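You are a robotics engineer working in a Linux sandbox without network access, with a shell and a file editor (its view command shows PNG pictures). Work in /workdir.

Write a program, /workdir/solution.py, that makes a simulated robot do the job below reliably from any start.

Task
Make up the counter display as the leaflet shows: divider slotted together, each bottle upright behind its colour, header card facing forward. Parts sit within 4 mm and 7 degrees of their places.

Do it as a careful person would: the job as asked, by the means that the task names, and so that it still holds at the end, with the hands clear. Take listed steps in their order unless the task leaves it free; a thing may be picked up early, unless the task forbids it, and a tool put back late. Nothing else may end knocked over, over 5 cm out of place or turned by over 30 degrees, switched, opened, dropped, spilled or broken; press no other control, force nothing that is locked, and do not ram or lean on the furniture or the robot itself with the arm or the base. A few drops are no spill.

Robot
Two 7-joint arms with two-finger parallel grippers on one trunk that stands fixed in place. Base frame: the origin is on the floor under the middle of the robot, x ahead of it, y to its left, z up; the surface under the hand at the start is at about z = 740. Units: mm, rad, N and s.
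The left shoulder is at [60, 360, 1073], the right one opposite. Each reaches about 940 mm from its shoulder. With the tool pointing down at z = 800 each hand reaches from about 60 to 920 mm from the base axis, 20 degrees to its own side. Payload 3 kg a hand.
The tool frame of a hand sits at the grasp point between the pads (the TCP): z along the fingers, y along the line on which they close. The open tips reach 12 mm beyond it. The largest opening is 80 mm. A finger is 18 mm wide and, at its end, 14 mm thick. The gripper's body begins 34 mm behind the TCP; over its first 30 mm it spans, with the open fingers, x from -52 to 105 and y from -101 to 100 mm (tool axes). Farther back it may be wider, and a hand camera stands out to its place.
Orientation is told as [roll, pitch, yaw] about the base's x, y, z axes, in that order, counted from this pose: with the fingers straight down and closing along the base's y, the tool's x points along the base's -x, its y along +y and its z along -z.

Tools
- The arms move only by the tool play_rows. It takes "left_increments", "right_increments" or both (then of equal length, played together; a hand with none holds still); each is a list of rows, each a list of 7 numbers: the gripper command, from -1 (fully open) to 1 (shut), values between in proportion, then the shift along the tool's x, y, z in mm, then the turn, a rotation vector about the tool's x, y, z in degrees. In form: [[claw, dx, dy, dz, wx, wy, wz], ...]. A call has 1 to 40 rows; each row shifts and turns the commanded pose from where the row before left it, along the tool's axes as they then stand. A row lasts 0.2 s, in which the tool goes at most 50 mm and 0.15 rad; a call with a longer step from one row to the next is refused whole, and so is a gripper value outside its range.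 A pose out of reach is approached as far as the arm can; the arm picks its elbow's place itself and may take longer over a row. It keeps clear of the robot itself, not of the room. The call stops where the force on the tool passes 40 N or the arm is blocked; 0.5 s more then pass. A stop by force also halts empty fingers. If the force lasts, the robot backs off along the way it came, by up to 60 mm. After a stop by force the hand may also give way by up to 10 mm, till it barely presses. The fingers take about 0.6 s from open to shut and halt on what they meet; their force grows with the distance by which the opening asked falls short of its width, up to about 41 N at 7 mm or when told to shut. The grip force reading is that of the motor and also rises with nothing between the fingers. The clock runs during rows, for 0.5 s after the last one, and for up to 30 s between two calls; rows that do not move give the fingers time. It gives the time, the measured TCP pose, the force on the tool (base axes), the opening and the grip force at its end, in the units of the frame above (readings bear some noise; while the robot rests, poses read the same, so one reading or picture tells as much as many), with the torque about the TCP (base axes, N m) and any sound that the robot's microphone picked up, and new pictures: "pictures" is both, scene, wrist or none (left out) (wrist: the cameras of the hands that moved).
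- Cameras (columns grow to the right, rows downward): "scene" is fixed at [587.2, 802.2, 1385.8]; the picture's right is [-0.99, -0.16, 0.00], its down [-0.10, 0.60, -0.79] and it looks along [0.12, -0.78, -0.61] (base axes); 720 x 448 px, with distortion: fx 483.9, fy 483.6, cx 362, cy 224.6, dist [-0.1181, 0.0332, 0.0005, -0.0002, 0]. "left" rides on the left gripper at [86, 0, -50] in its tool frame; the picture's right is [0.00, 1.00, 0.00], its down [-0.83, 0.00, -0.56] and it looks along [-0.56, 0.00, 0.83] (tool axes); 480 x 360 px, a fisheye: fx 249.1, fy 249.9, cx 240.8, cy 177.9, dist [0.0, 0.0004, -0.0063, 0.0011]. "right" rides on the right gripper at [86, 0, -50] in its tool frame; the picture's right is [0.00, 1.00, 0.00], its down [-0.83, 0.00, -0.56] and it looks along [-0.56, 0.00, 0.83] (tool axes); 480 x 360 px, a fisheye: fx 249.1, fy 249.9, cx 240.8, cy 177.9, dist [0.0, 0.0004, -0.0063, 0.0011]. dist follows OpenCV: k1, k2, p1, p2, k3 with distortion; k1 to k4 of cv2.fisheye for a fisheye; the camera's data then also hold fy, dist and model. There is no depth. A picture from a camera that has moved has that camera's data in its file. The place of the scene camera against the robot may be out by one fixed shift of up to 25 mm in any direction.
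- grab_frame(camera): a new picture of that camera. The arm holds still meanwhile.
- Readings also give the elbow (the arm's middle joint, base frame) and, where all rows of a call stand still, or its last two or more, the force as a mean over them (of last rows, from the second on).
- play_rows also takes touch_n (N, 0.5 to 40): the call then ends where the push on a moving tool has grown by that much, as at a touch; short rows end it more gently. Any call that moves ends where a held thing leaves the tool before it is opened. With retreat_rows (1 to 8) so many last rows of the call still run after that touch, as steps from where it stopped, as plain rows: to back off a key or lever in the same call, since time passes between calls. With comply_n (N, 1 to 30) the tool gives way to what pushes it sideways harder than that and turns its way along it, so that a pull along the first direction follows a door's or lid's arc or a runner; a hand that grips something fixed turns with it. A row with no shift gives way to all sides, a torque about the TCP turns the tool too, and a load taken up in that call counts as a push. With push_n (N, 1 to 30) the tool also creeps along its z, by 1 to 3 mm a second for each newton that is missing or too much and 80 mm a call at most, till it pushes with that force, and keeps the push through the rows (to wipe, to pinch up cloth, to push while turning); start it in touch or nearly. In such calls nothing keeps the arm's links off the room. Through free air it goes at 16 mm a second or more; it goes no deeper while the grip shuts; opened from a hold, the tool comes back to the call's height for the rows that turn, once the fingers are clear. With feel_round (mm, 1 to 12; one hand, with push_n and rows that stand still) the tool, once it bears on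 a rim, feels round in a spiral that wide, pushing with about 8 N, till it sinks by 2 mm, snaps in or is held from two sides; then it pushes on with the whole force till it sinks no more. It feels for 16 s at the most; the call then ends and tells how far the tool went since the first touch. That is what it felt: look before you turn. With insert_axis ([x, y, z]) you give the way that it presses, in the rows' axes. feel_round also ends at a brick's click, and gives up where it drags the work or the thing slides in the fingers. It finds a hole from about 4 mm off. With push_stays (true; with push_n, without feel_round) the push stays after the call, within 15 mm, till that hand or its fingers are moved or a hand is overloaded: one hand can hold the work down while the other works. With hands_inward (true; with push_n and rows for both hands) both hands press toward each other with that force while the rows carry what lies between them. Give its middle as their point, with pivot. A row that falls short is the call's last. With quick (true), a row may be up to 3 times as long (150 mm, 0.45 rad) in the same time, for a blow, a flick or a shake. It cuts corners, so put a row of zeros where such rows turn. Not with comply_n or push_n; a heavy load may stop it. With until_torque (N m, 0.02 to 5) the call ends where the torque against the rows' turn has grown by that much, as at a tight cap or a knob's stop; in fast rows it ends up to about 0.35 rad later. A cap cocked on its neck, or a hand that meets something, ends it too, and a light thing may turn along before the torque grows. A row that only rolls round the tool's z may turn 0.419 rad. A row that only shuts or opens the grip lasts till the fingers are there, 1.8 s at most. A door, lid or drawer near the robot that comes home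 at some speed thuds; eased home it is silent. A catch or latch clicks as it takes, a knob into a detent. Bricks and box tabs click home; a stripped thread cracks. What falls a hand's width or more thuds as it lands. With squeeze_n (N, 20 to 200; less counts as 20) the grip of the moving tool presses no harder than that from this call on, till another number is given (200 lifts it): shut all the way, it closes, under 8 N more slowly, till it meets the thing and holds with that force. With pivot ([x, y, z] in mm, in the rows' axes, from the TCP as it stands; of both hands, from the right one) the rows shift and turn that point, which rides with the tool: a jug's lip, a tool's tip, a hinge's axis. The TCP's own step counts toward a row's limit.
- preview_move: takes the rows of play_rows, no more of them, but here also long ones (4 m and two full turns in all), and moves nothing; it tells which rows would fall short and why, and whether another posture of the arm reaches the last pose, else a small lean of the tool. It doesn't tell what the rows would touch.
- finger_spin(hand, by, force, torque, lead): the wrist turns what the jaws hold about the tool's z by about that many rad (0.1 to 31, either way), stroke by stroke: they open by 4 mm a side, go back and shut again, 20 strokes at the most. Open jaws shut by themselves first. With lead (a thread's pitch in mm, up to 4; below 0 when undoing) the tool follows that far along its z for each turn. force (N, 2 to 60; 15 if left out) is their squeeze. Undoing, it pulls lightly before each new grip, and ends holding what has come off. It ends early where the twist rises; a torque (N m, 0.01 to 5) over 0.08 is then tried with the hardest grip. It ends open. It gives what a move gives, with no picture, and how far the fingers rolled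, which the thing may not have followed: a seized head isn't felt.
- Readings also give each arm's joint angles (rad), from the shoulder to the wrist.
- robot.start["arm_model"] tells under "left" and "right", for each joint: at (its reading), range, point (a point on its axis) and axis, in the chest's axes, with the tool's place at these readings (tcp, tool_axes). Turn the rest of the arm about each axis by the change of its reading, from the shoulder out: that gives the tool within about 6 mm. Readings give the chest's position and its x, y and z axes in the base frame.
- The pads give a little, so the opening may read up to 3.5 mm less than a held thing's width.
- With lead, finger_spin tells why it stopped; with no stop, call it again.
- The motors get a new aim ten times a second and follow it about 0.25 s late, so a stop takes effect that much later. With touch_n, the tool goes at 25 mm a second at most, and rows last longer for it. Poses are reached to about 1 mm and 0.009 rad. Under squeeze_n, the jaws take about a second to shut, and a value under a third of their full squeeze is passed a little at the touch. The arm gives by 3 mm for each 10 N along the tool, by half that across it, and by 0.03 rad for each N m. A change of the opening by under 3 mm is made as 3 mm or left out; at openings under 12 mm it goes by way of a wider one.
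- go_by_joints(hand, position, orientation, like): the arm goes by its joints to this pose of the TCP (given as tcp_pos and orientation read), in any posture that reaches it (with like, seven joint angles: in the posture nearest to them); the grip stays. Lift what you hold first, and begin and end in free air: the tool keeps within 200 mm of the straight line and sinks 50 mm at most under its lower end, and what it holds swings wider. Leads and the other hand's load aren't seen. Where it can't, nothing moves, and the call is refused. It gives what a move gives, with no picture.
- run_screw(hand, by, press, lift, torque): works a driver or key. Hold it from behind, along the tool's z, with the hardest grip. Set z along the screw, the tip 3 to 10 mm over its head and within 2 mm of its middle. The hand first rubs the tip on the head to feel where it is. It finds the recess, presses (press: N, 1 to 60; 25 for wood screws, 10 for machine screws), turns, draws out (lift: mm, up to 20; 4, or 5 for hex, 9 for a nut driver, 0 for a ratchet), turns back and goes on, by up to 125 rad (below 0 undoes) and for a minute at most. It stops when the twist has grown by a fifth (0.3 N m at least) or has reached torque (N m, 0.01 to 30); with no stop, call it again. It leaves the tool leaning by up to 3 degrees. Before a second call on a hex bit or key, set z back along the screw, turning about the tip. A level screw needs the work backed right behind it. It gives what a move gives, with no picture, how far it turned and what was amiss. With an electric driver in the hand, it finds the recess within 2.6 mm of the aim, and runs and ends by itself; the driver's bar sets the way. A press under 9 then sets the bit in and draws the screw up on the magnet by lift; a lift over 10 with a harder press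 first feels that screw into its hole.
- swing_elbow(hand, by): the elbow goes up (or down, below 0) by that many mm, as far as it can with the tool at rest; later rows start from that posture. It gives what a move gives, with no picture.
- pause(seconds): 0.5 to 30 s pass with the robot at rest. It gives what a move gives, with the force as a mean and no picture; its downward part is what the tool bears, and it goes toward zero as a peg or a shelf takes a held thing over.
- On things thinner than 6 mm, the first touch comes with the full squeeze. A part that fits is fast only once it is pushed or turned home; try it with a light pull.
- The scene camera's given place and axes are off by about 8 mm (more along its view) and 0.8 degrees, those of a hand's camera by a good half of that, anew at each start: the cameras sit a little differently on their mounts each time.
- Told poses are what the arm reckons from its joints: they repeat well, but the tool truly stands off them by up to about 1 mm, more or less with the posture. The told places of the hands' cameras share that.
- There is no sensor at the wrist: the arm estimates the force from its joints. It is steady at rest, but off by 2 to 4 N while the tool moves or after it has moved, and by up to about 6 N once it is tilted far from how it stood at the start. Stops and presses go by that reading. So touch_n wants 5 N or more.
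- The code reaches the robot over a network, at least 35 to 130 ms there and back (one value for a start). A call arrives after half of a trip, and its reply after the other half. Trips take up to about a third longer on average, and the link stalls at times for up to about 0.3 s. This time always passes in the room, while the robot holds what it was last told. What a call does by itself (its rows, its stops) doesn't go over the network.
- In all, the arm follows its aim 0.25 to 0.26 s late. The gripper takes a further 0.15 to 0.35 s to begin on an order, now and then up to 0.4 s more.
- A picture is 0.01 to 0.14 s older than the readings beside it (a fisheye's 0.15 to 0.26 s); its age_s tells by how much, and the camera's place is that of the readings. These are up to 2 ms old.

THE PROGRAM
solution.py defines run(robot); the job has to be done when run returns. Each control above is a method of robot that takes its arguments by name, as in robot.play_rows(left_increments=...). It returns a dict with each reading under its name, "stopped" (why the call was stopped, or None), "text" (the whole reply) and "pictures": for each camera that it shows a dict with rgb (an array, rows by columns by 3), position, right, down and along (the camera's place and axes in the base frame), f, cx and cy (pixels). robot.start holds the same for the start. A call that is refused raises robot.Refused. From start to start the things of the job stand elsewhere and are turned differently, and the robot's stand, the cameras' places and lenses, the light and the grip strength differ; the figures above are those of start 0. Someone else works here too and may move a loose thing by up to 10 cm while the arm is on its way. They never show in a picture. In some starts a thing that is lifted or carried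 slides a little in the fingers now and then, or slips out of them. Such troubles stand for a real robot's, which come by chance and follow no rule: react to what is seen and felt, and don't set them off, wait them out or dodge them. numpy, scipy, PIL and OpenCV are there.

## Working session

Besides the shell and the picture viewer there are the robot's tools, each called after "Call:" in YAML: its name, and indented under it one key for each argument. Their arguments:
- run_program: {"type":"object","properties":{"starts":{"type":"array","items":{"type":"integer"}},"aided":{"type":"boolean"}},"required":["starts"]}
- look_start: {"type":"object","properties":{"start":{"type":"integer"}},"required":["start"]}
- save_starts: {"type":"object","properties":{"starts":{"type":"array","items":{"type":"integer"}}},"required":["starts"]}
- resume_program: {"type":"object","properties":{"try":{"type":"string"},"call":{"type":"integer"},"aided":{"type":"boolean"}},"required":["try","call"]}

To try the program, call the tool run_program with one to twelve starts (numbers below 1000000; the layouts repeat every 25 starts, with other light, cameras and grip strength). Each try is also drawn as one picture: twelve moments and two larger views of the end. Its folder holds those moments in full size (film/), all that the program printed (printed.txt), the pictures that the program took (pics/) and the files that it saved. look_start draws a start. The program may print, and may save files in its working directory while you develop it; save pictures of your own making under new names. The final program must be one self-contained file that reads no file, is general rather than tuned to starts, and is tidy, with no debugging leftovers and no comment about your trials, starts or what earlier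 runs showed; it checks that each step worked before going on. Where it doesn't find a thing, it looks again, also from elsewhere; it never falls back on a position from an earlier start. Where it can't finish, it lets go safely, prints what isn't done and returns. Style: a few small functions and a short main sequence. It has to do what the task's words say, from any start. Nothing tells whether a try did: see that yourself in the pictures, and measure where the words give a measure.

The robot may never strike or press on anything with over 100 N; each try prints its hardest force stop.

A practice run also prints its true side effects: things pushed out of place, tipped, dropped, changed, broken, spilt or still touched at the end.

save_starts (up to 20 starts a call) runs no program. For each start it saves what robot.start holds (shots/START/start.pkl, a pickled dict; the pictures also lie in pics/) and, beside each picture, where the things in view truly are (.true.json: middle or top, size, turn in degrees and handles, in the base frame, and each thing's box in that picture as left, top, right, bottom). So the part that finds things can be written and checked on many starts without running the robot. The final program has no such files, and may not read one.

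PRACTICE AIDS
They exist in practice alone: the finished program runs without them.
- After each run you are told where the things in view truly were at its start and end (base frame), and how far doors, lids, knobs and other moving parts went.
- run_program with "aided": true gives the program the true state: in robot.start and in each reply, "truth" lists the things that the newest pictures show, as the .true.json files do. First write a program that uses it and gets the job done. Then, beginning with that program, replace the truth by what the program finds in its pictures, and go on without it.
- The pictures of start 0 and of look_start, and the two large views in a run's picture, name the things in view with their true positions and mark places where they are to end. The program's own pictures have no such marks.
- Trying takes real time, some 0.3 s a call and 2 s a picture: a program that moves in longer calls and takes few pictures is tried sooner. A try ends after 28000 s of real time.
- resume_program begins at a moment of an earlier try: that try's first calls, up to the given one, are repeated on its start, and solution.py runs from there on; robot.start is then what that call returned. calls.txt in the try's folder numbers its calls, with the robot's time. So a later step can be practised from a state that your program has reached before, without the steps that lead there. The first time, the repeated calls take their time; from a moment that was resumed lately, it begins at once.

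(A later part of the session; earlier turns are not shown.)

```bash
cd /workdir && ls && wc -l src/*.py && cat src/p1_geom.py src/p2*.py
```

```text
ba0.py
bots.pkl
build.py
cal10.pkl
cal4.npy
cards.pkl
core.py
dev.py
ed.py
ex1.py
ex2.py
ex3.py
ex4.py
ex5.py
ex6.py
harness.txt
lg
lib0.py
lib1.py
mk.py
mk2.py
mk3.py
mk4.py
mont.py
pics
rect.py
replay.py
rp.py
runs
shots
solution.py
src
src_020
stands.pkl
start0
summ.py
sv
sv.py
t1.py
t10.py
t11.py
t12.py
t13.py
t14.py
t2.py
t3.py
t4.py
t5.py
t6.py
t7.py
t8.py
t9.py
t_a.py
t_b.py
t_c.py
tr.py
v
  146 src/p1_geom.py
   84 src/p2_shapes.py
  233 src/p3_vision.py
  152 src/p4_arm.py
  225 src/p5_plan.py
  266 src/p6_find.py
  481 src/p7_job.py
 1587 total
"""Makes up the counter display: divider, bottles behind their colours, header card.

Lengths are in mm and angles in degrees. Poses are 4 x 4 matrices. A hand's frame sits at its TCP
with z up along the wrist, y along the closing line and the camera on its -x side. A thing's frame
sits at the middle of its underside, with x along its length and its front toward -y.
"""
import itertools

import cv2
import numpy as np
from scipy.ndimage import uniform_filter1d
from scipy.optimize import least_squares
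from scipy.spatial import KDTree
from scipy.spatial.transform import Rotation

TABLE = 740.0
X, Y, Z, ROLL, PITCH, YAW = range(6)
ON_TABLE = (X, Y, YAW)


# ---------------------------------------------------------------- geometry

def pose(x=0.0, y=0.0, z=0.0, roll=0.0, pitch=0.0, yaw=0.0):
    matrix = np.eye(4)
    matrix[:3, :3] = Rotation.from_euler('xyz', [roll, pitch, yaw], degrees=True).as_matrix()
    matrix[:3, 3] = x, y, z
    return matrix


def numbers(matrix):
    """The arguments of pose() that give this matrix."""
    return np.r_[matrix[:3, 3], Rotation.from_matrix(matrix[:3, :3]).as_euler('xyz', degrees=True)]


def inverse(matrix):
    return np.linalg.inv(matrix)


def apply(matrix, points):
    return np.asarray(points, float) @ matrix[:3, :3].T + matrix[:3, 3]


def wrap(angle):
    return (angle + 180) % 360 - 180


def heading(matrix):
    """How far a pose, or each of several, is turned about the vertical, apart from its lean."""
    return np.degrees(np.arctan2(matrix[..., 1, 0] - matrix[..., 0, 1], matrix[..., 0, 0] + matrix[..., 1, 1]))


def is_upright(matrix):
    return matrix[2, 2] > 0.998


def apart(first, second):
    return np.linalg.norm((first - second)[:3, 3])


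def at_height(matrix, height):
    return pose(z=height - matrix[2, 3]) @ matrix


def grid(*axes):
    return np.stack(np.meshgrid(*axes, indexing='ij'), -1).reshape(-1, len(axes)).astype(float)


def ring(radius, height, count=12):
    angles = np.arange(count) * 2 * np.pi / count
    return np.c_[radius * np.cos(angles), radius * np.sin(angles), np.full(count, height)]


class Blocks:
    """A rigid shape made of blocks, each given as (x0, x1, y0, y1, z0, z1)."""

    def __init__(self, *blocks):
        limits = np.array(blocks, float).reshape(-1, 3, 2)
        self.low, self.high = limits.min(2), limits.max(2)
        self.points, self.tangents = self._edges()
        self.half_length = self.high[:, 0].max()

    def _edges(self, spacing=2.5):
        points, tangents = [], []
        for low, high, axis in ((*block, axis) for block in zip(self.low, self.high) for axis in range(3)):
            count = max(int((high[axis] - low[axis]) / spacing), 3)
            along = low[axis] + (np.arange(count) + 0.5) * (high[axis] - low[axis]) / count
            across = [k for k in range(3) if k != axis]
            nudges = np.insert(grid([-0.1, 0.1], [-0.1, 0.1]), axis, 0, 1)
            for corner in grid(*zip(low[across], high[across])):
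                line = np.insert(np.tile(corner, (count, 1)), axis, along, 1)
                is_crease = sum(self.depth(line + nudge) > 0 for nudge in nudges) % 2 == 1
                points.append(line[is_crease])
                tangents.append(np.tile(np.eye(3)[axis], (is_crease.sum(), 1)))
        return np.concatenate(points), np.concatenate(tangents)

    def depth(self, points):
        """How far each point lies inside the shape (below 0: outside)."""
        return np.minimum(points[..., None, :] - self.low, self.high - points[..., None, :]).min(-1).max(-1)

    def hides(self, eye, points, margin=-0.1):
        rays = (points - eye)[:, None, :] + 1e-9
        first, second = (self.low - margin - eye) / rays, (self.high + margin - eye) / rays
        enter, leave = np.minimum(first, second).max(2), np.maximum(first, second).min(2)
        return ((enter < leave) & (enter < 1) & (leave > 0)).any(1)

    def outline(self, eye):
        seen = ~self.hides(eye, self.points)
        return self.points[seen], self.tangents[seen]


class Lathe:
    """A round shape given by its profile of (radius, height) and the circles that show on it."""

    def __init__(self, profile, circles):
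        self.profile = np.array(profile, float)
        self.circles = circles
        self.points = np.concatenate([ring(radius, height, 8) for radius, height in self.profile])

    def hides(self, eye, points, margin=-0.3):
        heights = np.arange(0.5, self.profile[-1, 1], 1.5)
        radii = np.interp(heights, self.profile[:, 1], self.profile[:, 0]) + margin
        rays = points - eye
        share = (heights - eye[2]) / (rays[:, 2:] + 1e-9)
        off_axis = np.hypot(eye[0] + share * rays[:, :1], eye[1] + share * rays[:, 1:2])
        return ((off_axis < radii) & (share > 0) & (share < 1)).any(1)

    def outline(self, eye):
        points, tangents = [], []
        bearing, distance = np.arctan2(eye[1], eye[0]), np.hypot(eye[0], eye[1])
        for (r0, z0), (r1, z1) in zip(self.profile, self.profile[1:]):
            share = np.arange(1, z1 - z0 - 0.5, 1.5)[:, None] / max(z1 - z0, 1)
            cosine = (r0 + (r1 - r0) / max(z1 - z0, 1) * (eye[2] - z0)) / distance
            for side in (-1, 1) if abs(cosine) < 1 else ():
                angle = bearing + side * np.arccos(cosine)
                foot, top = (np.array([r * np.cos(angle), r * np.sin(angle), z]) for r, z in ((r0, z0), (r1, z1)))
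                points.append(foot + share * (top - foot))
                tangents.append(np.tile((top - foot) / np.linalg.norm(top - foot), (len(share), 1)))
        for radius, height in self.circles:
            circle = ring(radius, height, int(4 * radius))
            points.append(circle)
            tangents.append(np.cross([0, 0, 1 / radius], circle))
        points, tangents = np.concatenate(points), np.concatenate(tangents)
        seen = ~self.hides(eye, points)
        return points[seen], tangents[seen]


# ---------------------------------------------------------------- the things and the hand

BOX = Blocks((-92.5, 92.5, -50.5, 50.5, 0, 4), (-92.5, 92.5, -50.5, -47.5, 0, 50), (-92.5, 92.5, 40.5, 43.5, 0, 50),
             (-92.5, -89.5, -50.5, 50.5, 0, 50), (89.5, 92.5, -50.5, 50.5, 0, 50), (-89.5, 89.5, 47.5, 50.5, 0, 62))
FLOOR, RIM, MIDLINE, PITCH_OF_CELLS, POCKET = 4.0, 50.0, -3.5, 45.3, 45.5
COLUMNS = PITCH_OF_CELLS * np.array([-1.5, -0.5, 0.5, 1.5])
ROWS = MIDLINE + 22.75, MIDLINE - 22.75

SLOTS = -110, -55, 0, 55, 110
STAND = Blocks((-30, 30, -130, 130, 0, 8),
               *((-30, 30, y + side * 1.8, y + side * 9.5, 8, 24) for y in SLOTS for side in (-1, 1)))
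SHORT = Blocks((-43, 43, -1.5, 1.5, 29, 58), (-43, -2, -1.5, 1.5, 0, 58), (2, 43, -1.5, 1.5, 0, 58))
LONG = Blocks((-88.5, 88.5, -1.5, 1.5, 0, 29),
              *((x0, x1, -1.5, 1.5, 0, 58) for x0, x1 in ((-88.5, -47.3), (-43.3, -2), (2, 43.3), (47.3, 88.5))))
HEADER = Blocks((-88.5, 88.5, -1.5, 1.5, 0, 170))
BOTTLE = Lathe([(18, 0), (20, 3), (20, 71), (18.5, 77), (14.4, 81.5), (14.4, 97), (5.8, 97.1), (2.3, 114)],
               [(19.5, 2.5), (20.2, 20.7), (20.2, 56.7), (14.4, 97), (5.8, 97.2), (2.3, 114)])
COLOURS = 'pink', 'white', 'orange', 'blue'
BOTTLE_COLOURS = *COLOURS, 'purple'

# Where each part stands in the stand, where it belongs in the box, and where the hand holds it.
CARDS = {'short strip 1': SHORT, 'short strip 2': SHORT, 'short strip 3': SHORT, 'long strip': LONG, 'header': HEADER}
PLACES = {'long strip': pose(0, MIDLINE, FLOOR), 'header': pose(0, POCKET, FLOOR),
          'short strip 1': pose(0, MIDLINE, FLOOR, yaw=90),
          'short strip 2': pose(-PITCH_OF_CELLS, MIDLINE, FLOOR, yaw=90),
          'short strip 3': pose(PITCH_OF_CELLS, MIDLINE, FLOOR, yaw=90)}
GRIPS = {SHORT: pose(21, 0, 47), LONG: pose(56, 0, 47), HEADER: pose(-40, 0, 155), BOTTLE: pose(0, 0, 93.5)}

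# A bottle on its side and a strip laid flat, in a frame on the table under their middle.
LYING, FLAT = pose(-57, 0, 20, pitch=90), pose(0, 29, 1.5, roll=90)

# The header stands too close behind the long strip for the hand. Slid aside, it rests with one corner on the table.
HEADER_ASIDE = pose(-30, SLOTS[4], 8, pitch=-3.3) @ pose(-50)

# The room that a hand needs on its way down, and the room that the box needs while it is slid.
HAND_ROOM = Blocks((-32, 32, -112, 112, 31, 400), (-44, 44, -112, 112, 42, 400), (0, 63, -34, 34, 42, 400),
                   (-116, 0, -31, 31, 30, 400), (-19, 19, -48, 48, -14, 400))
BOX_ROOM = Blocks((-104, 104, -62, 62, -200, 400))
LOAD_ROOMS = {SHORT: Blocks((-60, 60, -17, 17, -15, 70)), LONG: Blocks((-105, 105, -17, 17, -15, 70)),
              HEADER: Blocks((-105, 105, -17, 17, -15, 180)), BOTTLE: Blocks((-34, 34, -34, 34, -12, 120))}


def hand_in_view(gap):
    """What a hand's own camera sees of it at this opening: the palm and the fingers."""
    half = gap / 2
    fingers = [(-width, width, side * half, side * (half + thick), low, high) for side in (-1, 1)
               for width, thick, low, high in ((10, 16, -12, 8), (11, 22, 8, 16), (12, 30, 16, 34))]
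    return Blocks((-20, 20, -101, 101, 34, 105), *fingers)


def border(half_length, half_width, height):
    return np.r_[grid(np.arange(-half_length, half_length + 1, 8), [-half_width, half_width], [height]),
                 grid([-half_length, half_length], np.arange(-half_width, half_width + 1, 8), [height])]


# Colour patterns: (colour, weight, points at one height). The box's yellow counts as orange. A point is 'clear'
# if any view shows the table through it.
BOX_PATTERN = [*(('orange', 0.5, grid(np.arange(-84, 85, 8), np.arange(-42, 43, 7), [z])) for z in (5, 45)),
               *(('orange', -0.5, border(104, 62, z)) for z in (5, 45))]
STAND_PATTERN = [('brown', 0.25, grid(np.arange(-24, 25, 8), np.arange(-124, 101, 8), [5])),
                 ('clear', 0.25, border(46, 146, 0)), ('brown', -0.15, border(42, 142, 5)),
                 ('brown', 0.1, grid(np.arange(-36, 37, 8), SLOTS[:3], [55])),
                 ('brown', 0.08, grid(np.arange(-80, 81, 8), SLOTS[3:4], [55])),
                 ('orange', 0.15, grid(np.arange(-80, 81, 8), SLOTS[4:], [75])),
                 ('white', 0.08, grid(np.arange(-80, 81, 8), SLOTS[4:], [160]))]


def standing_pattern(colour):
    return [(colour, 0.5, ring(13, 66)), (colour, 0.4, ring(9, 88)), ('white', 0.1, ring(2, 104)),
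            ('table', -0.5, ring(10, 6)), ('clear', -0.3, ring(7, 76)), (colour, -0.3, ring(30, 66, 24)),
            ('clear', 0.2, ring(32, 0, 24)), ('clear', 0.4, ring(30, 66, 24))]


def lying_pattern(colour):
    def stripe(start, end):
        return grid(np.arange(start, end, 5), [-7, 0, 7], [26])
    return [(colour, 0.25, stripe(-52, -41)), ('white', 0.2, stripe(-22, -6)), (colour, 0.5, stripe(6, 37)),
            ('table', -0.6, stripe(-52, 37)), (colour, -0.3, border(68, 32, 20)), ('clear', 0.55, border(68, 32, 20))]


def flat_pattern(strip):
    return [('brown', 0.5, grid(np.arange(6 - strip.half_length, strip.half_length - 5, 6), np.arange(-24, 25, 6), [3])),
            ('clear', 0.3, border(strip.half_length + 10, 39, 0)), ('brown', -0.3, border(strip.half_length + 10, 39, 0))]
```

```bash
cd /workdir && cat src/p3*.py src/p4*.py
```

```text
# ---------------------------------------------------------------- seeing

HUES = {'table': (-0.095, 0.02), 'white': (0.0, 0.015), 'brown': (0.075, 0.115), 'orange': (0.09, 0.215),
        'pink': (0.13, 0.02), 'purple': (0.10, -0.11), 'blue': (-0.13, -0.18)}


def hue_of(rgb):
    red, green, blue = np.moveaxis(rgb, -1, 0)
    return np.stack([red - green, (red + green) / 2 - blue], -1) / (red + green + blue + 20)[..., None]


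class View:
    """A picture of a hand's fisheye camera, with the camera's corrected pose."""

    def __init__(self, picture, mount, blockers):
        self.lens = picture
        self.told = np.eye(4)
        self.told[:3] = np.transpose([picture[key] for key in ('right', 'down', 'along', 'position')])
        self.camera = self.told @ mount
        self.blockers, self.erased = blockers, []
        self.rgb = picture['rgb'].astype(np.float32)
        self.smooth = cv2.GaussianBlur(self.rgb, (0, 0), 0.6)
        hues = hue_of(self.smooth)
        self.warmth = np.tanh((hues @ np.float32([1.5, 1]) - 0.04) / 0.2)
        nearest = np.linalg.norm(hues[:, :, None] - np.float32(list(HUES.values())), axis=3).argmin(2)
        self.masks = {name: np.float32(nearest == index) for index, name in enumerate(HUES)}
        self.masks['white'] *= self.smooth.mean(2) > 0.75 * np.median(self.smooth)

    def project(self, points, camera=None):
        x, y, z = apply(inverse(self.camera if camera is None else camera), points).T
        radius = np.hypot(x, y) + 1e-9
        angle = np.arctan2(radius, z)
        scale = angle * np.polyval([*self.lens['dist'][::-1], 1], np.minimum(angle, 1.3) ** 2) / radius
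        return np.c_[self.lens['cx'] + self.lens['f'] * x * scale, self.lens['cy'] + self.lens['fy'] * y * scale]

    def sees(self, points, blockers=()):
        pixels = self.project(points)
        rows, columns = self.rgb.shape[:2]
        seen = ((pixels > 4) & (pixels < (columns - 5, rows - 5))).all(1)
        seen &= np.linalg.norm(pixels - (columns / 2, rows / 2), axis=1) < 0.53 * columns
        for shape, place in (*self.blockers, *blockers):
            local = inverse(place)
            seen[seen] = ~shape.hides(apply(local, self.camera[:3, 3]), apply(local, points[seen]), 0.7)
        return seen

    def share(self, colour, points):
        """How many of these points, of those in the picture, show this colour (0 to 1)."""
        points = points[self.sees(points)]
        return float(sample(self.masks[colour], self.project(points)[None]).mean()) if len(points) else 0.0

    def erase(self, shape, place):
        """Takes a thing that has been found out of the colour masks, so that it isn't taken for another."""
        hull = cv2.convexHull(np.int32(self.project(apply(place, shape.points)).clip(-999, 999)))
        for mask in self.masks.values():
            cv2.fillConvexPoly(mask, hull, 0)
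            cv2.polylines(mask, [hull], True, 0, 5)
        self.erased.append((shape, place))

    def outline(self, shape, place, blockers=()):
        """The points of the shape's edges that this view shows and their directions, in the shape's frame."""
        points, tangents = shape.outline(apply(inverse(place), self.camera[:3, 3]))
        seen = self.sees(apply(place, points), blockers)
        return points[seen], tangents[seen]


def sample(image, pixels):
    pixels = pixels.astype(np.float32)
    return cv2.remap(image, pixels[..., 0], pixels[..., 1], cv2.INTER_LINEAR, borderMode=cv2.BORDER_REPLICATE)


def silhouette(view, shape, place, points, tangents):
    """Those edge points that have the shape on one side only, directed so that it is always the same side."""
    eye = apply(inverse(place), view.camera[:3, 3])
    side = np.cross(tangents, points - eye)
    side *= 0.5 / (np.linalg.norm(side, axis=1, keepdims=True) + 1e-9)
    left, right = (shape.hides(eye, eye + 9 * (points + sign * side - eye)) for sign in (1, -1))
    return points[left != right], (tangents * np.where(left, -1, 1)[:, None])[left != right]


def edge_profiles(view, shape, place, free, blockers, width, by_colour):
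    """Edge strength across each visible edge point, how far each free number moves it across, and its direction.

    With by_colour, only the border between a yellow or brown shape and its background counts.
    """
    points, tangents = view.outline(shape, place, blockers)
    if by_colour:
        points, tangents = silhouette(view, shape, place, points, tangents)
    if len(points) < 12:
        return None
    pixels = view.project(apply(place, points))
    along = view.project(apply(place, points + tangents)) - pixels
    normals = along[:, ::-1] * (1, -1) / (np.linalg.norm(along, axis=1, keepdims=True) + 1e-9)
    nudges = [view.project(apply(shifted(place, [axis], 0.1), points)) for axis in free]
    slopes = np.transpose([((nudged - pixels) * normals).sum(1) / 0.1 for nudged in nudges])
    across = pixels[:, None] + np.arange(-width - 0.5, width + 0.6, 0.25)[:, None] * normals[:, None]
    if by_colour:
        warmth = sample(view.warmth, across)
        contrast = np.maximum(warmth[:, :-4] - warmth[:, 4:], 0)
    else:
        colours = sample(view.smooth, across)
        change = uniform_filter1d(colours[:, 4:] - colours[:, :-4], 3, axis=0)
        contrast = np.linalg.norm(change, axis=2) / (np.linalg.norm(colours[:, 2:-2], axis=2) + 40)
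    return contrast / (contrast + 0.1), slopes, tangents


def shifted(place, axes, amounts):
    change = np.zeros(6)
    change[list(axes)] = amounts
    return place @ pose(*change)


def search_edges(view, shape, place, spans, blockers=(), by_colour=False):
    """The pose within the spans (a dict by axis) at which the shape's edges lie best on those of the picture."""
    width = 30
    found = edge_profiles(view, shape, place, spans, blockers, width, by_colour)
    if found is None:
        return place
    strength, slopes, _ = (each[::1 + len(found[0]) // 250] for each in found)
    strength = strength - uniform_filter1d(strength, 29, axis=1)
    limits = np.array(list(spans.values()), float)
    steps = np.maximum(1 / (np.percentile(np.abs(slopes), 80, axis=0) + 1e-6), limits / 14)
    trials = grid(*(np.arange(-count, count + 1) for count in limits // steps)) * steps
    columns = np.clip(np.rint((trials @ slopes.T + width) * 4).astype(int), 0, 8 * width)
    return shifted(place, spans, trials[strength[np.arange(len(slopes)), columns].sum(1).argmax()])


def fit(view, shape, place, free, blockers=(), by_colour=False):
    """Fits the free numbers of the pose to the picture. Gives the pose and the share of edges that match."""
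    for tolerance in (8, 6, 4, 2, 1) if by_colour else (1.2, 0.9, 0.7, 0.5, 0.5):
        width = int(2 + 2 * tolerance)
        found = edge_profiles(view, shape, place, free, blockers, width, by_colour)
        if found is None:
            return place, 0.0
        strength, slopes, _ = found
        offsets = np.arange(1 - 4 * width, 4 * width) / 4
        before, here, after = strength[:, :-2], strength[:, 1:-1], strength[:, 2:]
        appeal = here * (here >= before) * (here > after) * np.exp(-0.5 * (offsets / (2 * tolerance)) ** 2)
        best = np.arange(len(here)), appeal.argmax(1)
        error = offsets[best[1]] + ((after - before) / (8 * (2 * here - before - after) + 1e-9))[best].clip(-0.2, 0.2)
        weighted = slopes.T * appeal[best] / (1 + (error / tolerance) ** 2)
        place = shifted(place, free, np.linalg.solve(weighted @ slopes + 0.02 * np.eye(len(free)), weighted @ error))
    return place, float(np.mean((np.abs(error) < 0.9) & (appeal[best] > 0.15)))


def agreement(view, shape, place, blockers):
    """How well the picture bears out a yellow or brown thing at this pose, along its worse direction (0 to 1)."""
    shares = []
    for by_colour in (False, True):
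        found = edge_profiles(view, shape, place, [X], blockers, 4, by_colour)
        if found is None:
            return 0.0
        strength, _, tangents = found
        near, far = strength[:, 11:22].max(1), strength.max(1) * 0.8 if by_colour else strength[:, [10, 22]].mean(1)
        matched = near > np.maximum(far, 0.2)
        shares.append(min((matched[along].sum() + 2) / (along.sum() + 4) for along in np.abs(tangents.T[:2]) > 0.9))
    return float(np.mean(shares))


def calibrate(sightings, box):
    """The camera's mounting error and the box's pose that best explain the sightings, and the mean misfit in pixels.

    A sighting is a view, points of the box and the pixels at which that view shows them.
    """
    def misfit(guess):
        mount, place = pose(*guess[:6]), pose(*guess[6:8], TABLE, yaw=guess[8])
        errors = [view.project(apply(place, points), view.told @ mount) - pixels for view, points, pixels in sightings]
        return np.r_[np.concatenate(errors).ravel(), guess[:3] * 0.4, guess[3:6] * 4]

    result = least_squares(misfit, np.r_[np.zeros(6), numbers(box)[[X, Y, YAW]]], loss='cauchy', f_scale=0.5)
    return pose(*result.x[:6]), pose(*result.x[6:8], TABLE, yaw=result.x[8]), float(np.abs(result.fun).mean())


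class Plan:
    """The colours that the views show over a patch of the table, as maps by colour and height."""

    def __init__(self, views, low, high, step):
        self.views, self.step = views, step
        self.xs, self.ys = (np.arange(a, b, step) for a, b in zip(low, high))
        self.pixels, self.maps = {}, {}

    def layer(self, colour, height):
        shape = len(self.xs), len(self.ys)
        if height not in self.pixels:
            points = grid(self.xs, self.ys, [TABLE + height])
            self.pixels[height] = [(view.project(points).reshape(*shape, 2), view.sees(points, view.erased).reshape(shape))
                                   for view in self.views]
        if (colour, height) not in self.maps:
            votes = np.array([sample(view.masks['table' if colour == 'clear' else colour], pixels) * seen
                              for view, (pixels, seen) in zip(self.views, self.pixels[height])])
            voters = np.maximum(sum(seen for _, seen in self.pixels[height]), min(len(self.views), 1.5))
            self.maps[colour, height] = np.float32(votes.max(0) if colour == 'clear' else votes.sum(0) / voters)
        return self.maps[colour, height]

    def scores(self, pattern, yaw):
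        """How well the pattern, a list of (colour, weight, points at one height), fits at each place."""
        total = 0
        for colour, weight, points in pattern:
            cells = np.rint(apply(pose(yaw=yaw), points)[:, :2] / self.step).astype(int)
            half = np.abs(cells).max()
            kernel = np.zeros((2 * half + 1, 2 * half + 1), np.float32)
            np.add.at(kernel, tuple((cells + half).T), weight / len(cells))
            total += cv2.filter2D(self.layer(colour, points[0, 2]), -1, kernel, borderType=cv2.BORDER_CONSTANT)
        margin = int(30 / self.step)
        return np.pad(total[margin:-margin, margin:-margin], margin)

    def best(self, pattern, yaws):
        """The pose on the table at which the pattern fits best, and its score."""
        scores = np.array([self.scores(pattern, yaw) for yaw in yaws])
        turn, row, column = np.unravel_index(scores.argmax(), scores.shape)
        return pose(self.xs[row], self.ys[column], TABLE, yaw=yaws[turn]), float(scores.max())

    def bottles(self, yaws):
        """The bottles on the patch as (colour, pose), clearest first: those that stand, and those that lie at these yaws."""
        kinds = [(colour, standing_pattern(colour), 0, pose()) for colour in BOTTLE_COLOURS]
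        kinds += [(colour, lying_pattern(colour), yaw, LYING) for colour in BOTTLE_COLOURS for yaw in yaws]
        scores, found = np.array([self.scores(pattern, yaw) for _, pattern, yaw, _ in kinds]), []
        while scores.max() > 1.08:
            kind, row, column = np.unravel_index(scores.argmax(), scores.shape)
            colour, _, yaw, posture = kinds[kind]
            place = pose(self.xs[row], self.ys[column], TABLE, yaw=yaw) @ posture
            log('  seen', colour, place[:2, 3], yaw if posture is LYING else '', float(scores.max()))  #D
            found.append((colour, place))
            for x, y, _ in apply(place, grid([0], [0], [15, 57, 90])):
                scores[:, np.hypot(self.xs[:, None] - x, self.ys - y) < 38] = 0
        return found

    def fixtures(self):
        """Points on the large things that hide the table in every view, such as the leaflet, which leans back."""
        size = int(135 / self.step)
        hidden = cv2.morphologyEx(np.uint8(self.layer('clear', 0) < 0.5), cv2.MORPH_OPEN, np.ones((size, size), np.uint8))
        depth = cv2.distanceTransform(hidden, cv2.DIST_L2, 3).ravel() * self.step
        return np.c_[grid(self.xs, self.ys), TABLE + 30 + 2 * depth][(depth > 0) & (depth < 75)][::5]

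# ---------------------------------------------------------------- moving

class Unfinished(Exception):
    """A step that could not be done."""


class Setback(Exception):
    """Something that calls for another attempt at a step."""


class Arm:
    """One arm with its gripper, its camera and what it holds."""

    def __init__(self, robot, side):
        self.robot, self.side, self.other = robot, side, None
        self.outward = 1 if side == 'left' else -1
        self.shoulder = np.array([60, 360 * self.outward, 1073])
        self.aside = pose(400, 500 * self.outward, 1060)
        self.mount = np.eye(4)
        self.claw = -1.0
        self.load = self.in_hand = None
        self.glances = itertools.cycle((0, 30, -30))
        self.read(robot.start)
        self.aim = self.pose

    def read(self, reply):
        self.pose = pose(*reply[self.side + '_tcp_pos'], *np.degrees(reply[self.side + '_orientation']))
        self.gap = reply[self.side + '_finger_gap']

    def bearing(self, hands):
        return np.degrees(np.arctan2(hands[..., 1, 3] - self.shoulder[1], hands[..., 0, 3] - self.shoulder[0]))

    def twist(self, hands):
        """How far the wrist is turned from the middle of its range at these hand poses."""
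        return wrap(heading(hands) - self.bearing(hands) + 45 * self.outward)

    def wrist(self, hands):
        """Where the forearm ends at these hand poses: behind the hand and off its axis, toward the shoulder."""
        axis = hands[..., :3, 2]
        to_shoulder = self.shoulder - hands[..., :3, 3]
        radial = to_shoulder - (to_shoulder * axis).sum(-1, keepdims=True) * axis
        return hands[..., :3, 3] + 207 * axis + 88 * radial / np.linalg.norm(radial, axis=-1, keepdims=True)

    def strain(self, hands):
        """How far these hand poses lie beyond the arm's comfortable reach and twist (0 where they don't)."""
        stretch = np.linalg.norm(self.wrist(hands) - self.shoulder, axis=-1)
        return np.maximum(stretch - 700, 0) + np.maximum(np.abs(self.twist(hands)) - 155, 0)

    def within_reach(self, hand):
        """The nearest pose to this one that the arm takes comfortably."""
        hand = hand.copy()
        for _ in range(150):
            twist = self.twist(hand)
            hand[:3, :3] = pose(yaw=np.clip(twist, -154, 154) - twist)[:3, :3] @ hand[:3, :3]
            if self.strain(hand) == 0:
                break
            hand[:2, 3] += (self.shoulder[:2] - hand[:2, 3]) * 0.004
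        return hand

    def way(self, start, end, step):
        """Poses from start to end, with the wrist turning the way round that its range allows."""
        def parts(hand):
            lean = Rotation.from_matrix((hand @ pose(yaw=-heading(hand)))[:3, :3]).as_rotvec(degrees=True)
            return np.r_[hand[:3, 3], lean[:2], self.twist(hand) + self.bearing(hand) - 45 * self.outward]

        def whole(x, y, z, about_x, about_y, yaw):
            lean = Rotation.from_rotvec([about_x, about_y, 0], degrees=True).as_matrix()
            hand = pose(x, y, z, yaw=yaw)
            hand[:3, :3] = lean @ hand[:3, :3]
            return hand

        first, last = parts(start), parts(end)
        count = max(np.linalg.norm((last - first)[:3]) / step, np.abs(last - first)[3:].sum() / min(8, step / 2), 1)
        return [whole(*each) for each in np.linspace(first, last, int(np.ceil(count)) + 1)[1:]]

    def move(self, *targets, step=40, **options):
        """Moves through the targets in straight lines. Tells whether it got there without a stop."""
        path = [self.aim]
        for target in targets:
            path += self.way(path[-1], target, step)
        for first in range(0, len(path) - 1, 40):
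            piece, rows = path[first:first + 41], []
            for before, after in zip(piece, piece[1:]):
                change = inverse(before) @ after
                turn = Rotation.from_matrix(change[:3, :3]).as_rotvec(degrees=True)
                rows.append([self.claw, *(np.r_[change[:3, 3], turn] * (-1, 1, -1, -1, 1, -1)).tolist()])
            reply = self.robot.play_rows(**{self.side + '_increments': rows}, **options)
            self.read(reply)
            error = numbers(inverse(piece[-1]) @ self.pose)
            astray = bool(reply['stopped']) or np.abs(error * (1, 1, 1, 3, 3, 3)).max() > 3.5
            self.aim = self.pose if astray else piece[-1] @ pose(*0.25 * error)
            log(' ', self.side[0], numbers(piece[-1]), 'e', error, 'g', self.gap, 'F', reply[self.side + '_ft_force'], reply['stopped'] or ('ASTRAY' if astray else ''))  #D
            if self.load and self.claw == 1 and self.gap < 1.5:
                self.load = None
                raise Setback(f'something slipped out of the {self.side} hand')
            if astray:
                return False
        return True

    def go(self, *targets, step=40):
        """A move through free air, which has to arrive."""
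        if not any(self.move(*targets[-1 if attempt else 0:], step=step) for attempt in range(2)):
            raise Unfinished(f'the {self.side} arm is held up')

    def open(self, gap, **options):
        if self.claw != 1 - gap / 40:
            self.claw = 1 - gap / 40
            self.move(self.aim, **options)

    def rise(self, height, step=40):
        if self.aim[2, 3] < height - 2:
            self.go(self.within_reach(at_height(self.aim, height)), step=step)

    def is_near(self, target):
        """Whether the target lies just about straight above or below the hand."""
        offset = np.abs(target - self.aim)
        return offset[:2, 3].max() < 8 and offset[:3, :3].max() < 0.1

    def travel(self, target):
        """Goes up, over everything on the table, and down to the target, with the other arm out of the way."""
        if target is not self.aside:
            self.other.park()
        height = {None: 960, BOTTLE: 970, HEADER: 1035}.get(self.load, 990)
        step = 40 if self.load is None else 30
        if self.is_near(target):
            return self.go(target, step=step)
        self.rise(height, step)
        above = self.within_reach(at_height(target, max(height, target[2, 3])))
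        if self.load is None and np.abs(self.aim - above)[:3, :3].max() > 0.2:
            for leaning in [hand for hand in (self.aim, above) if not is_upright(hand)]:
                self.go(self.within_reach(pose(*leaning[:3, 3], yaw=heading(leaning))))
        self.go(above, step=step)
        if not np.allclose(above, target, atol=0.5):
            self.go(target, step=step)

    def park(self):
        if apart(self.pose, self.aside) > 10:
            self.travel(self.aside)

    def look(self):
        self.robot.pause(seconds=0.5)
        picture = self.robot.grab_frame(camera=self.side)['pictures'][self.side]
        return View(picture, self.mount, [(hand_in_view(self.gap), self.pose)])

    def carried(self):
        return [(self.load, self.pose @ self.in_hand)] if self.load else []

    def holding(self, place):
        """The hand pose at which the load has this pose."""
        return place @ inverse(self.in_hand)
```

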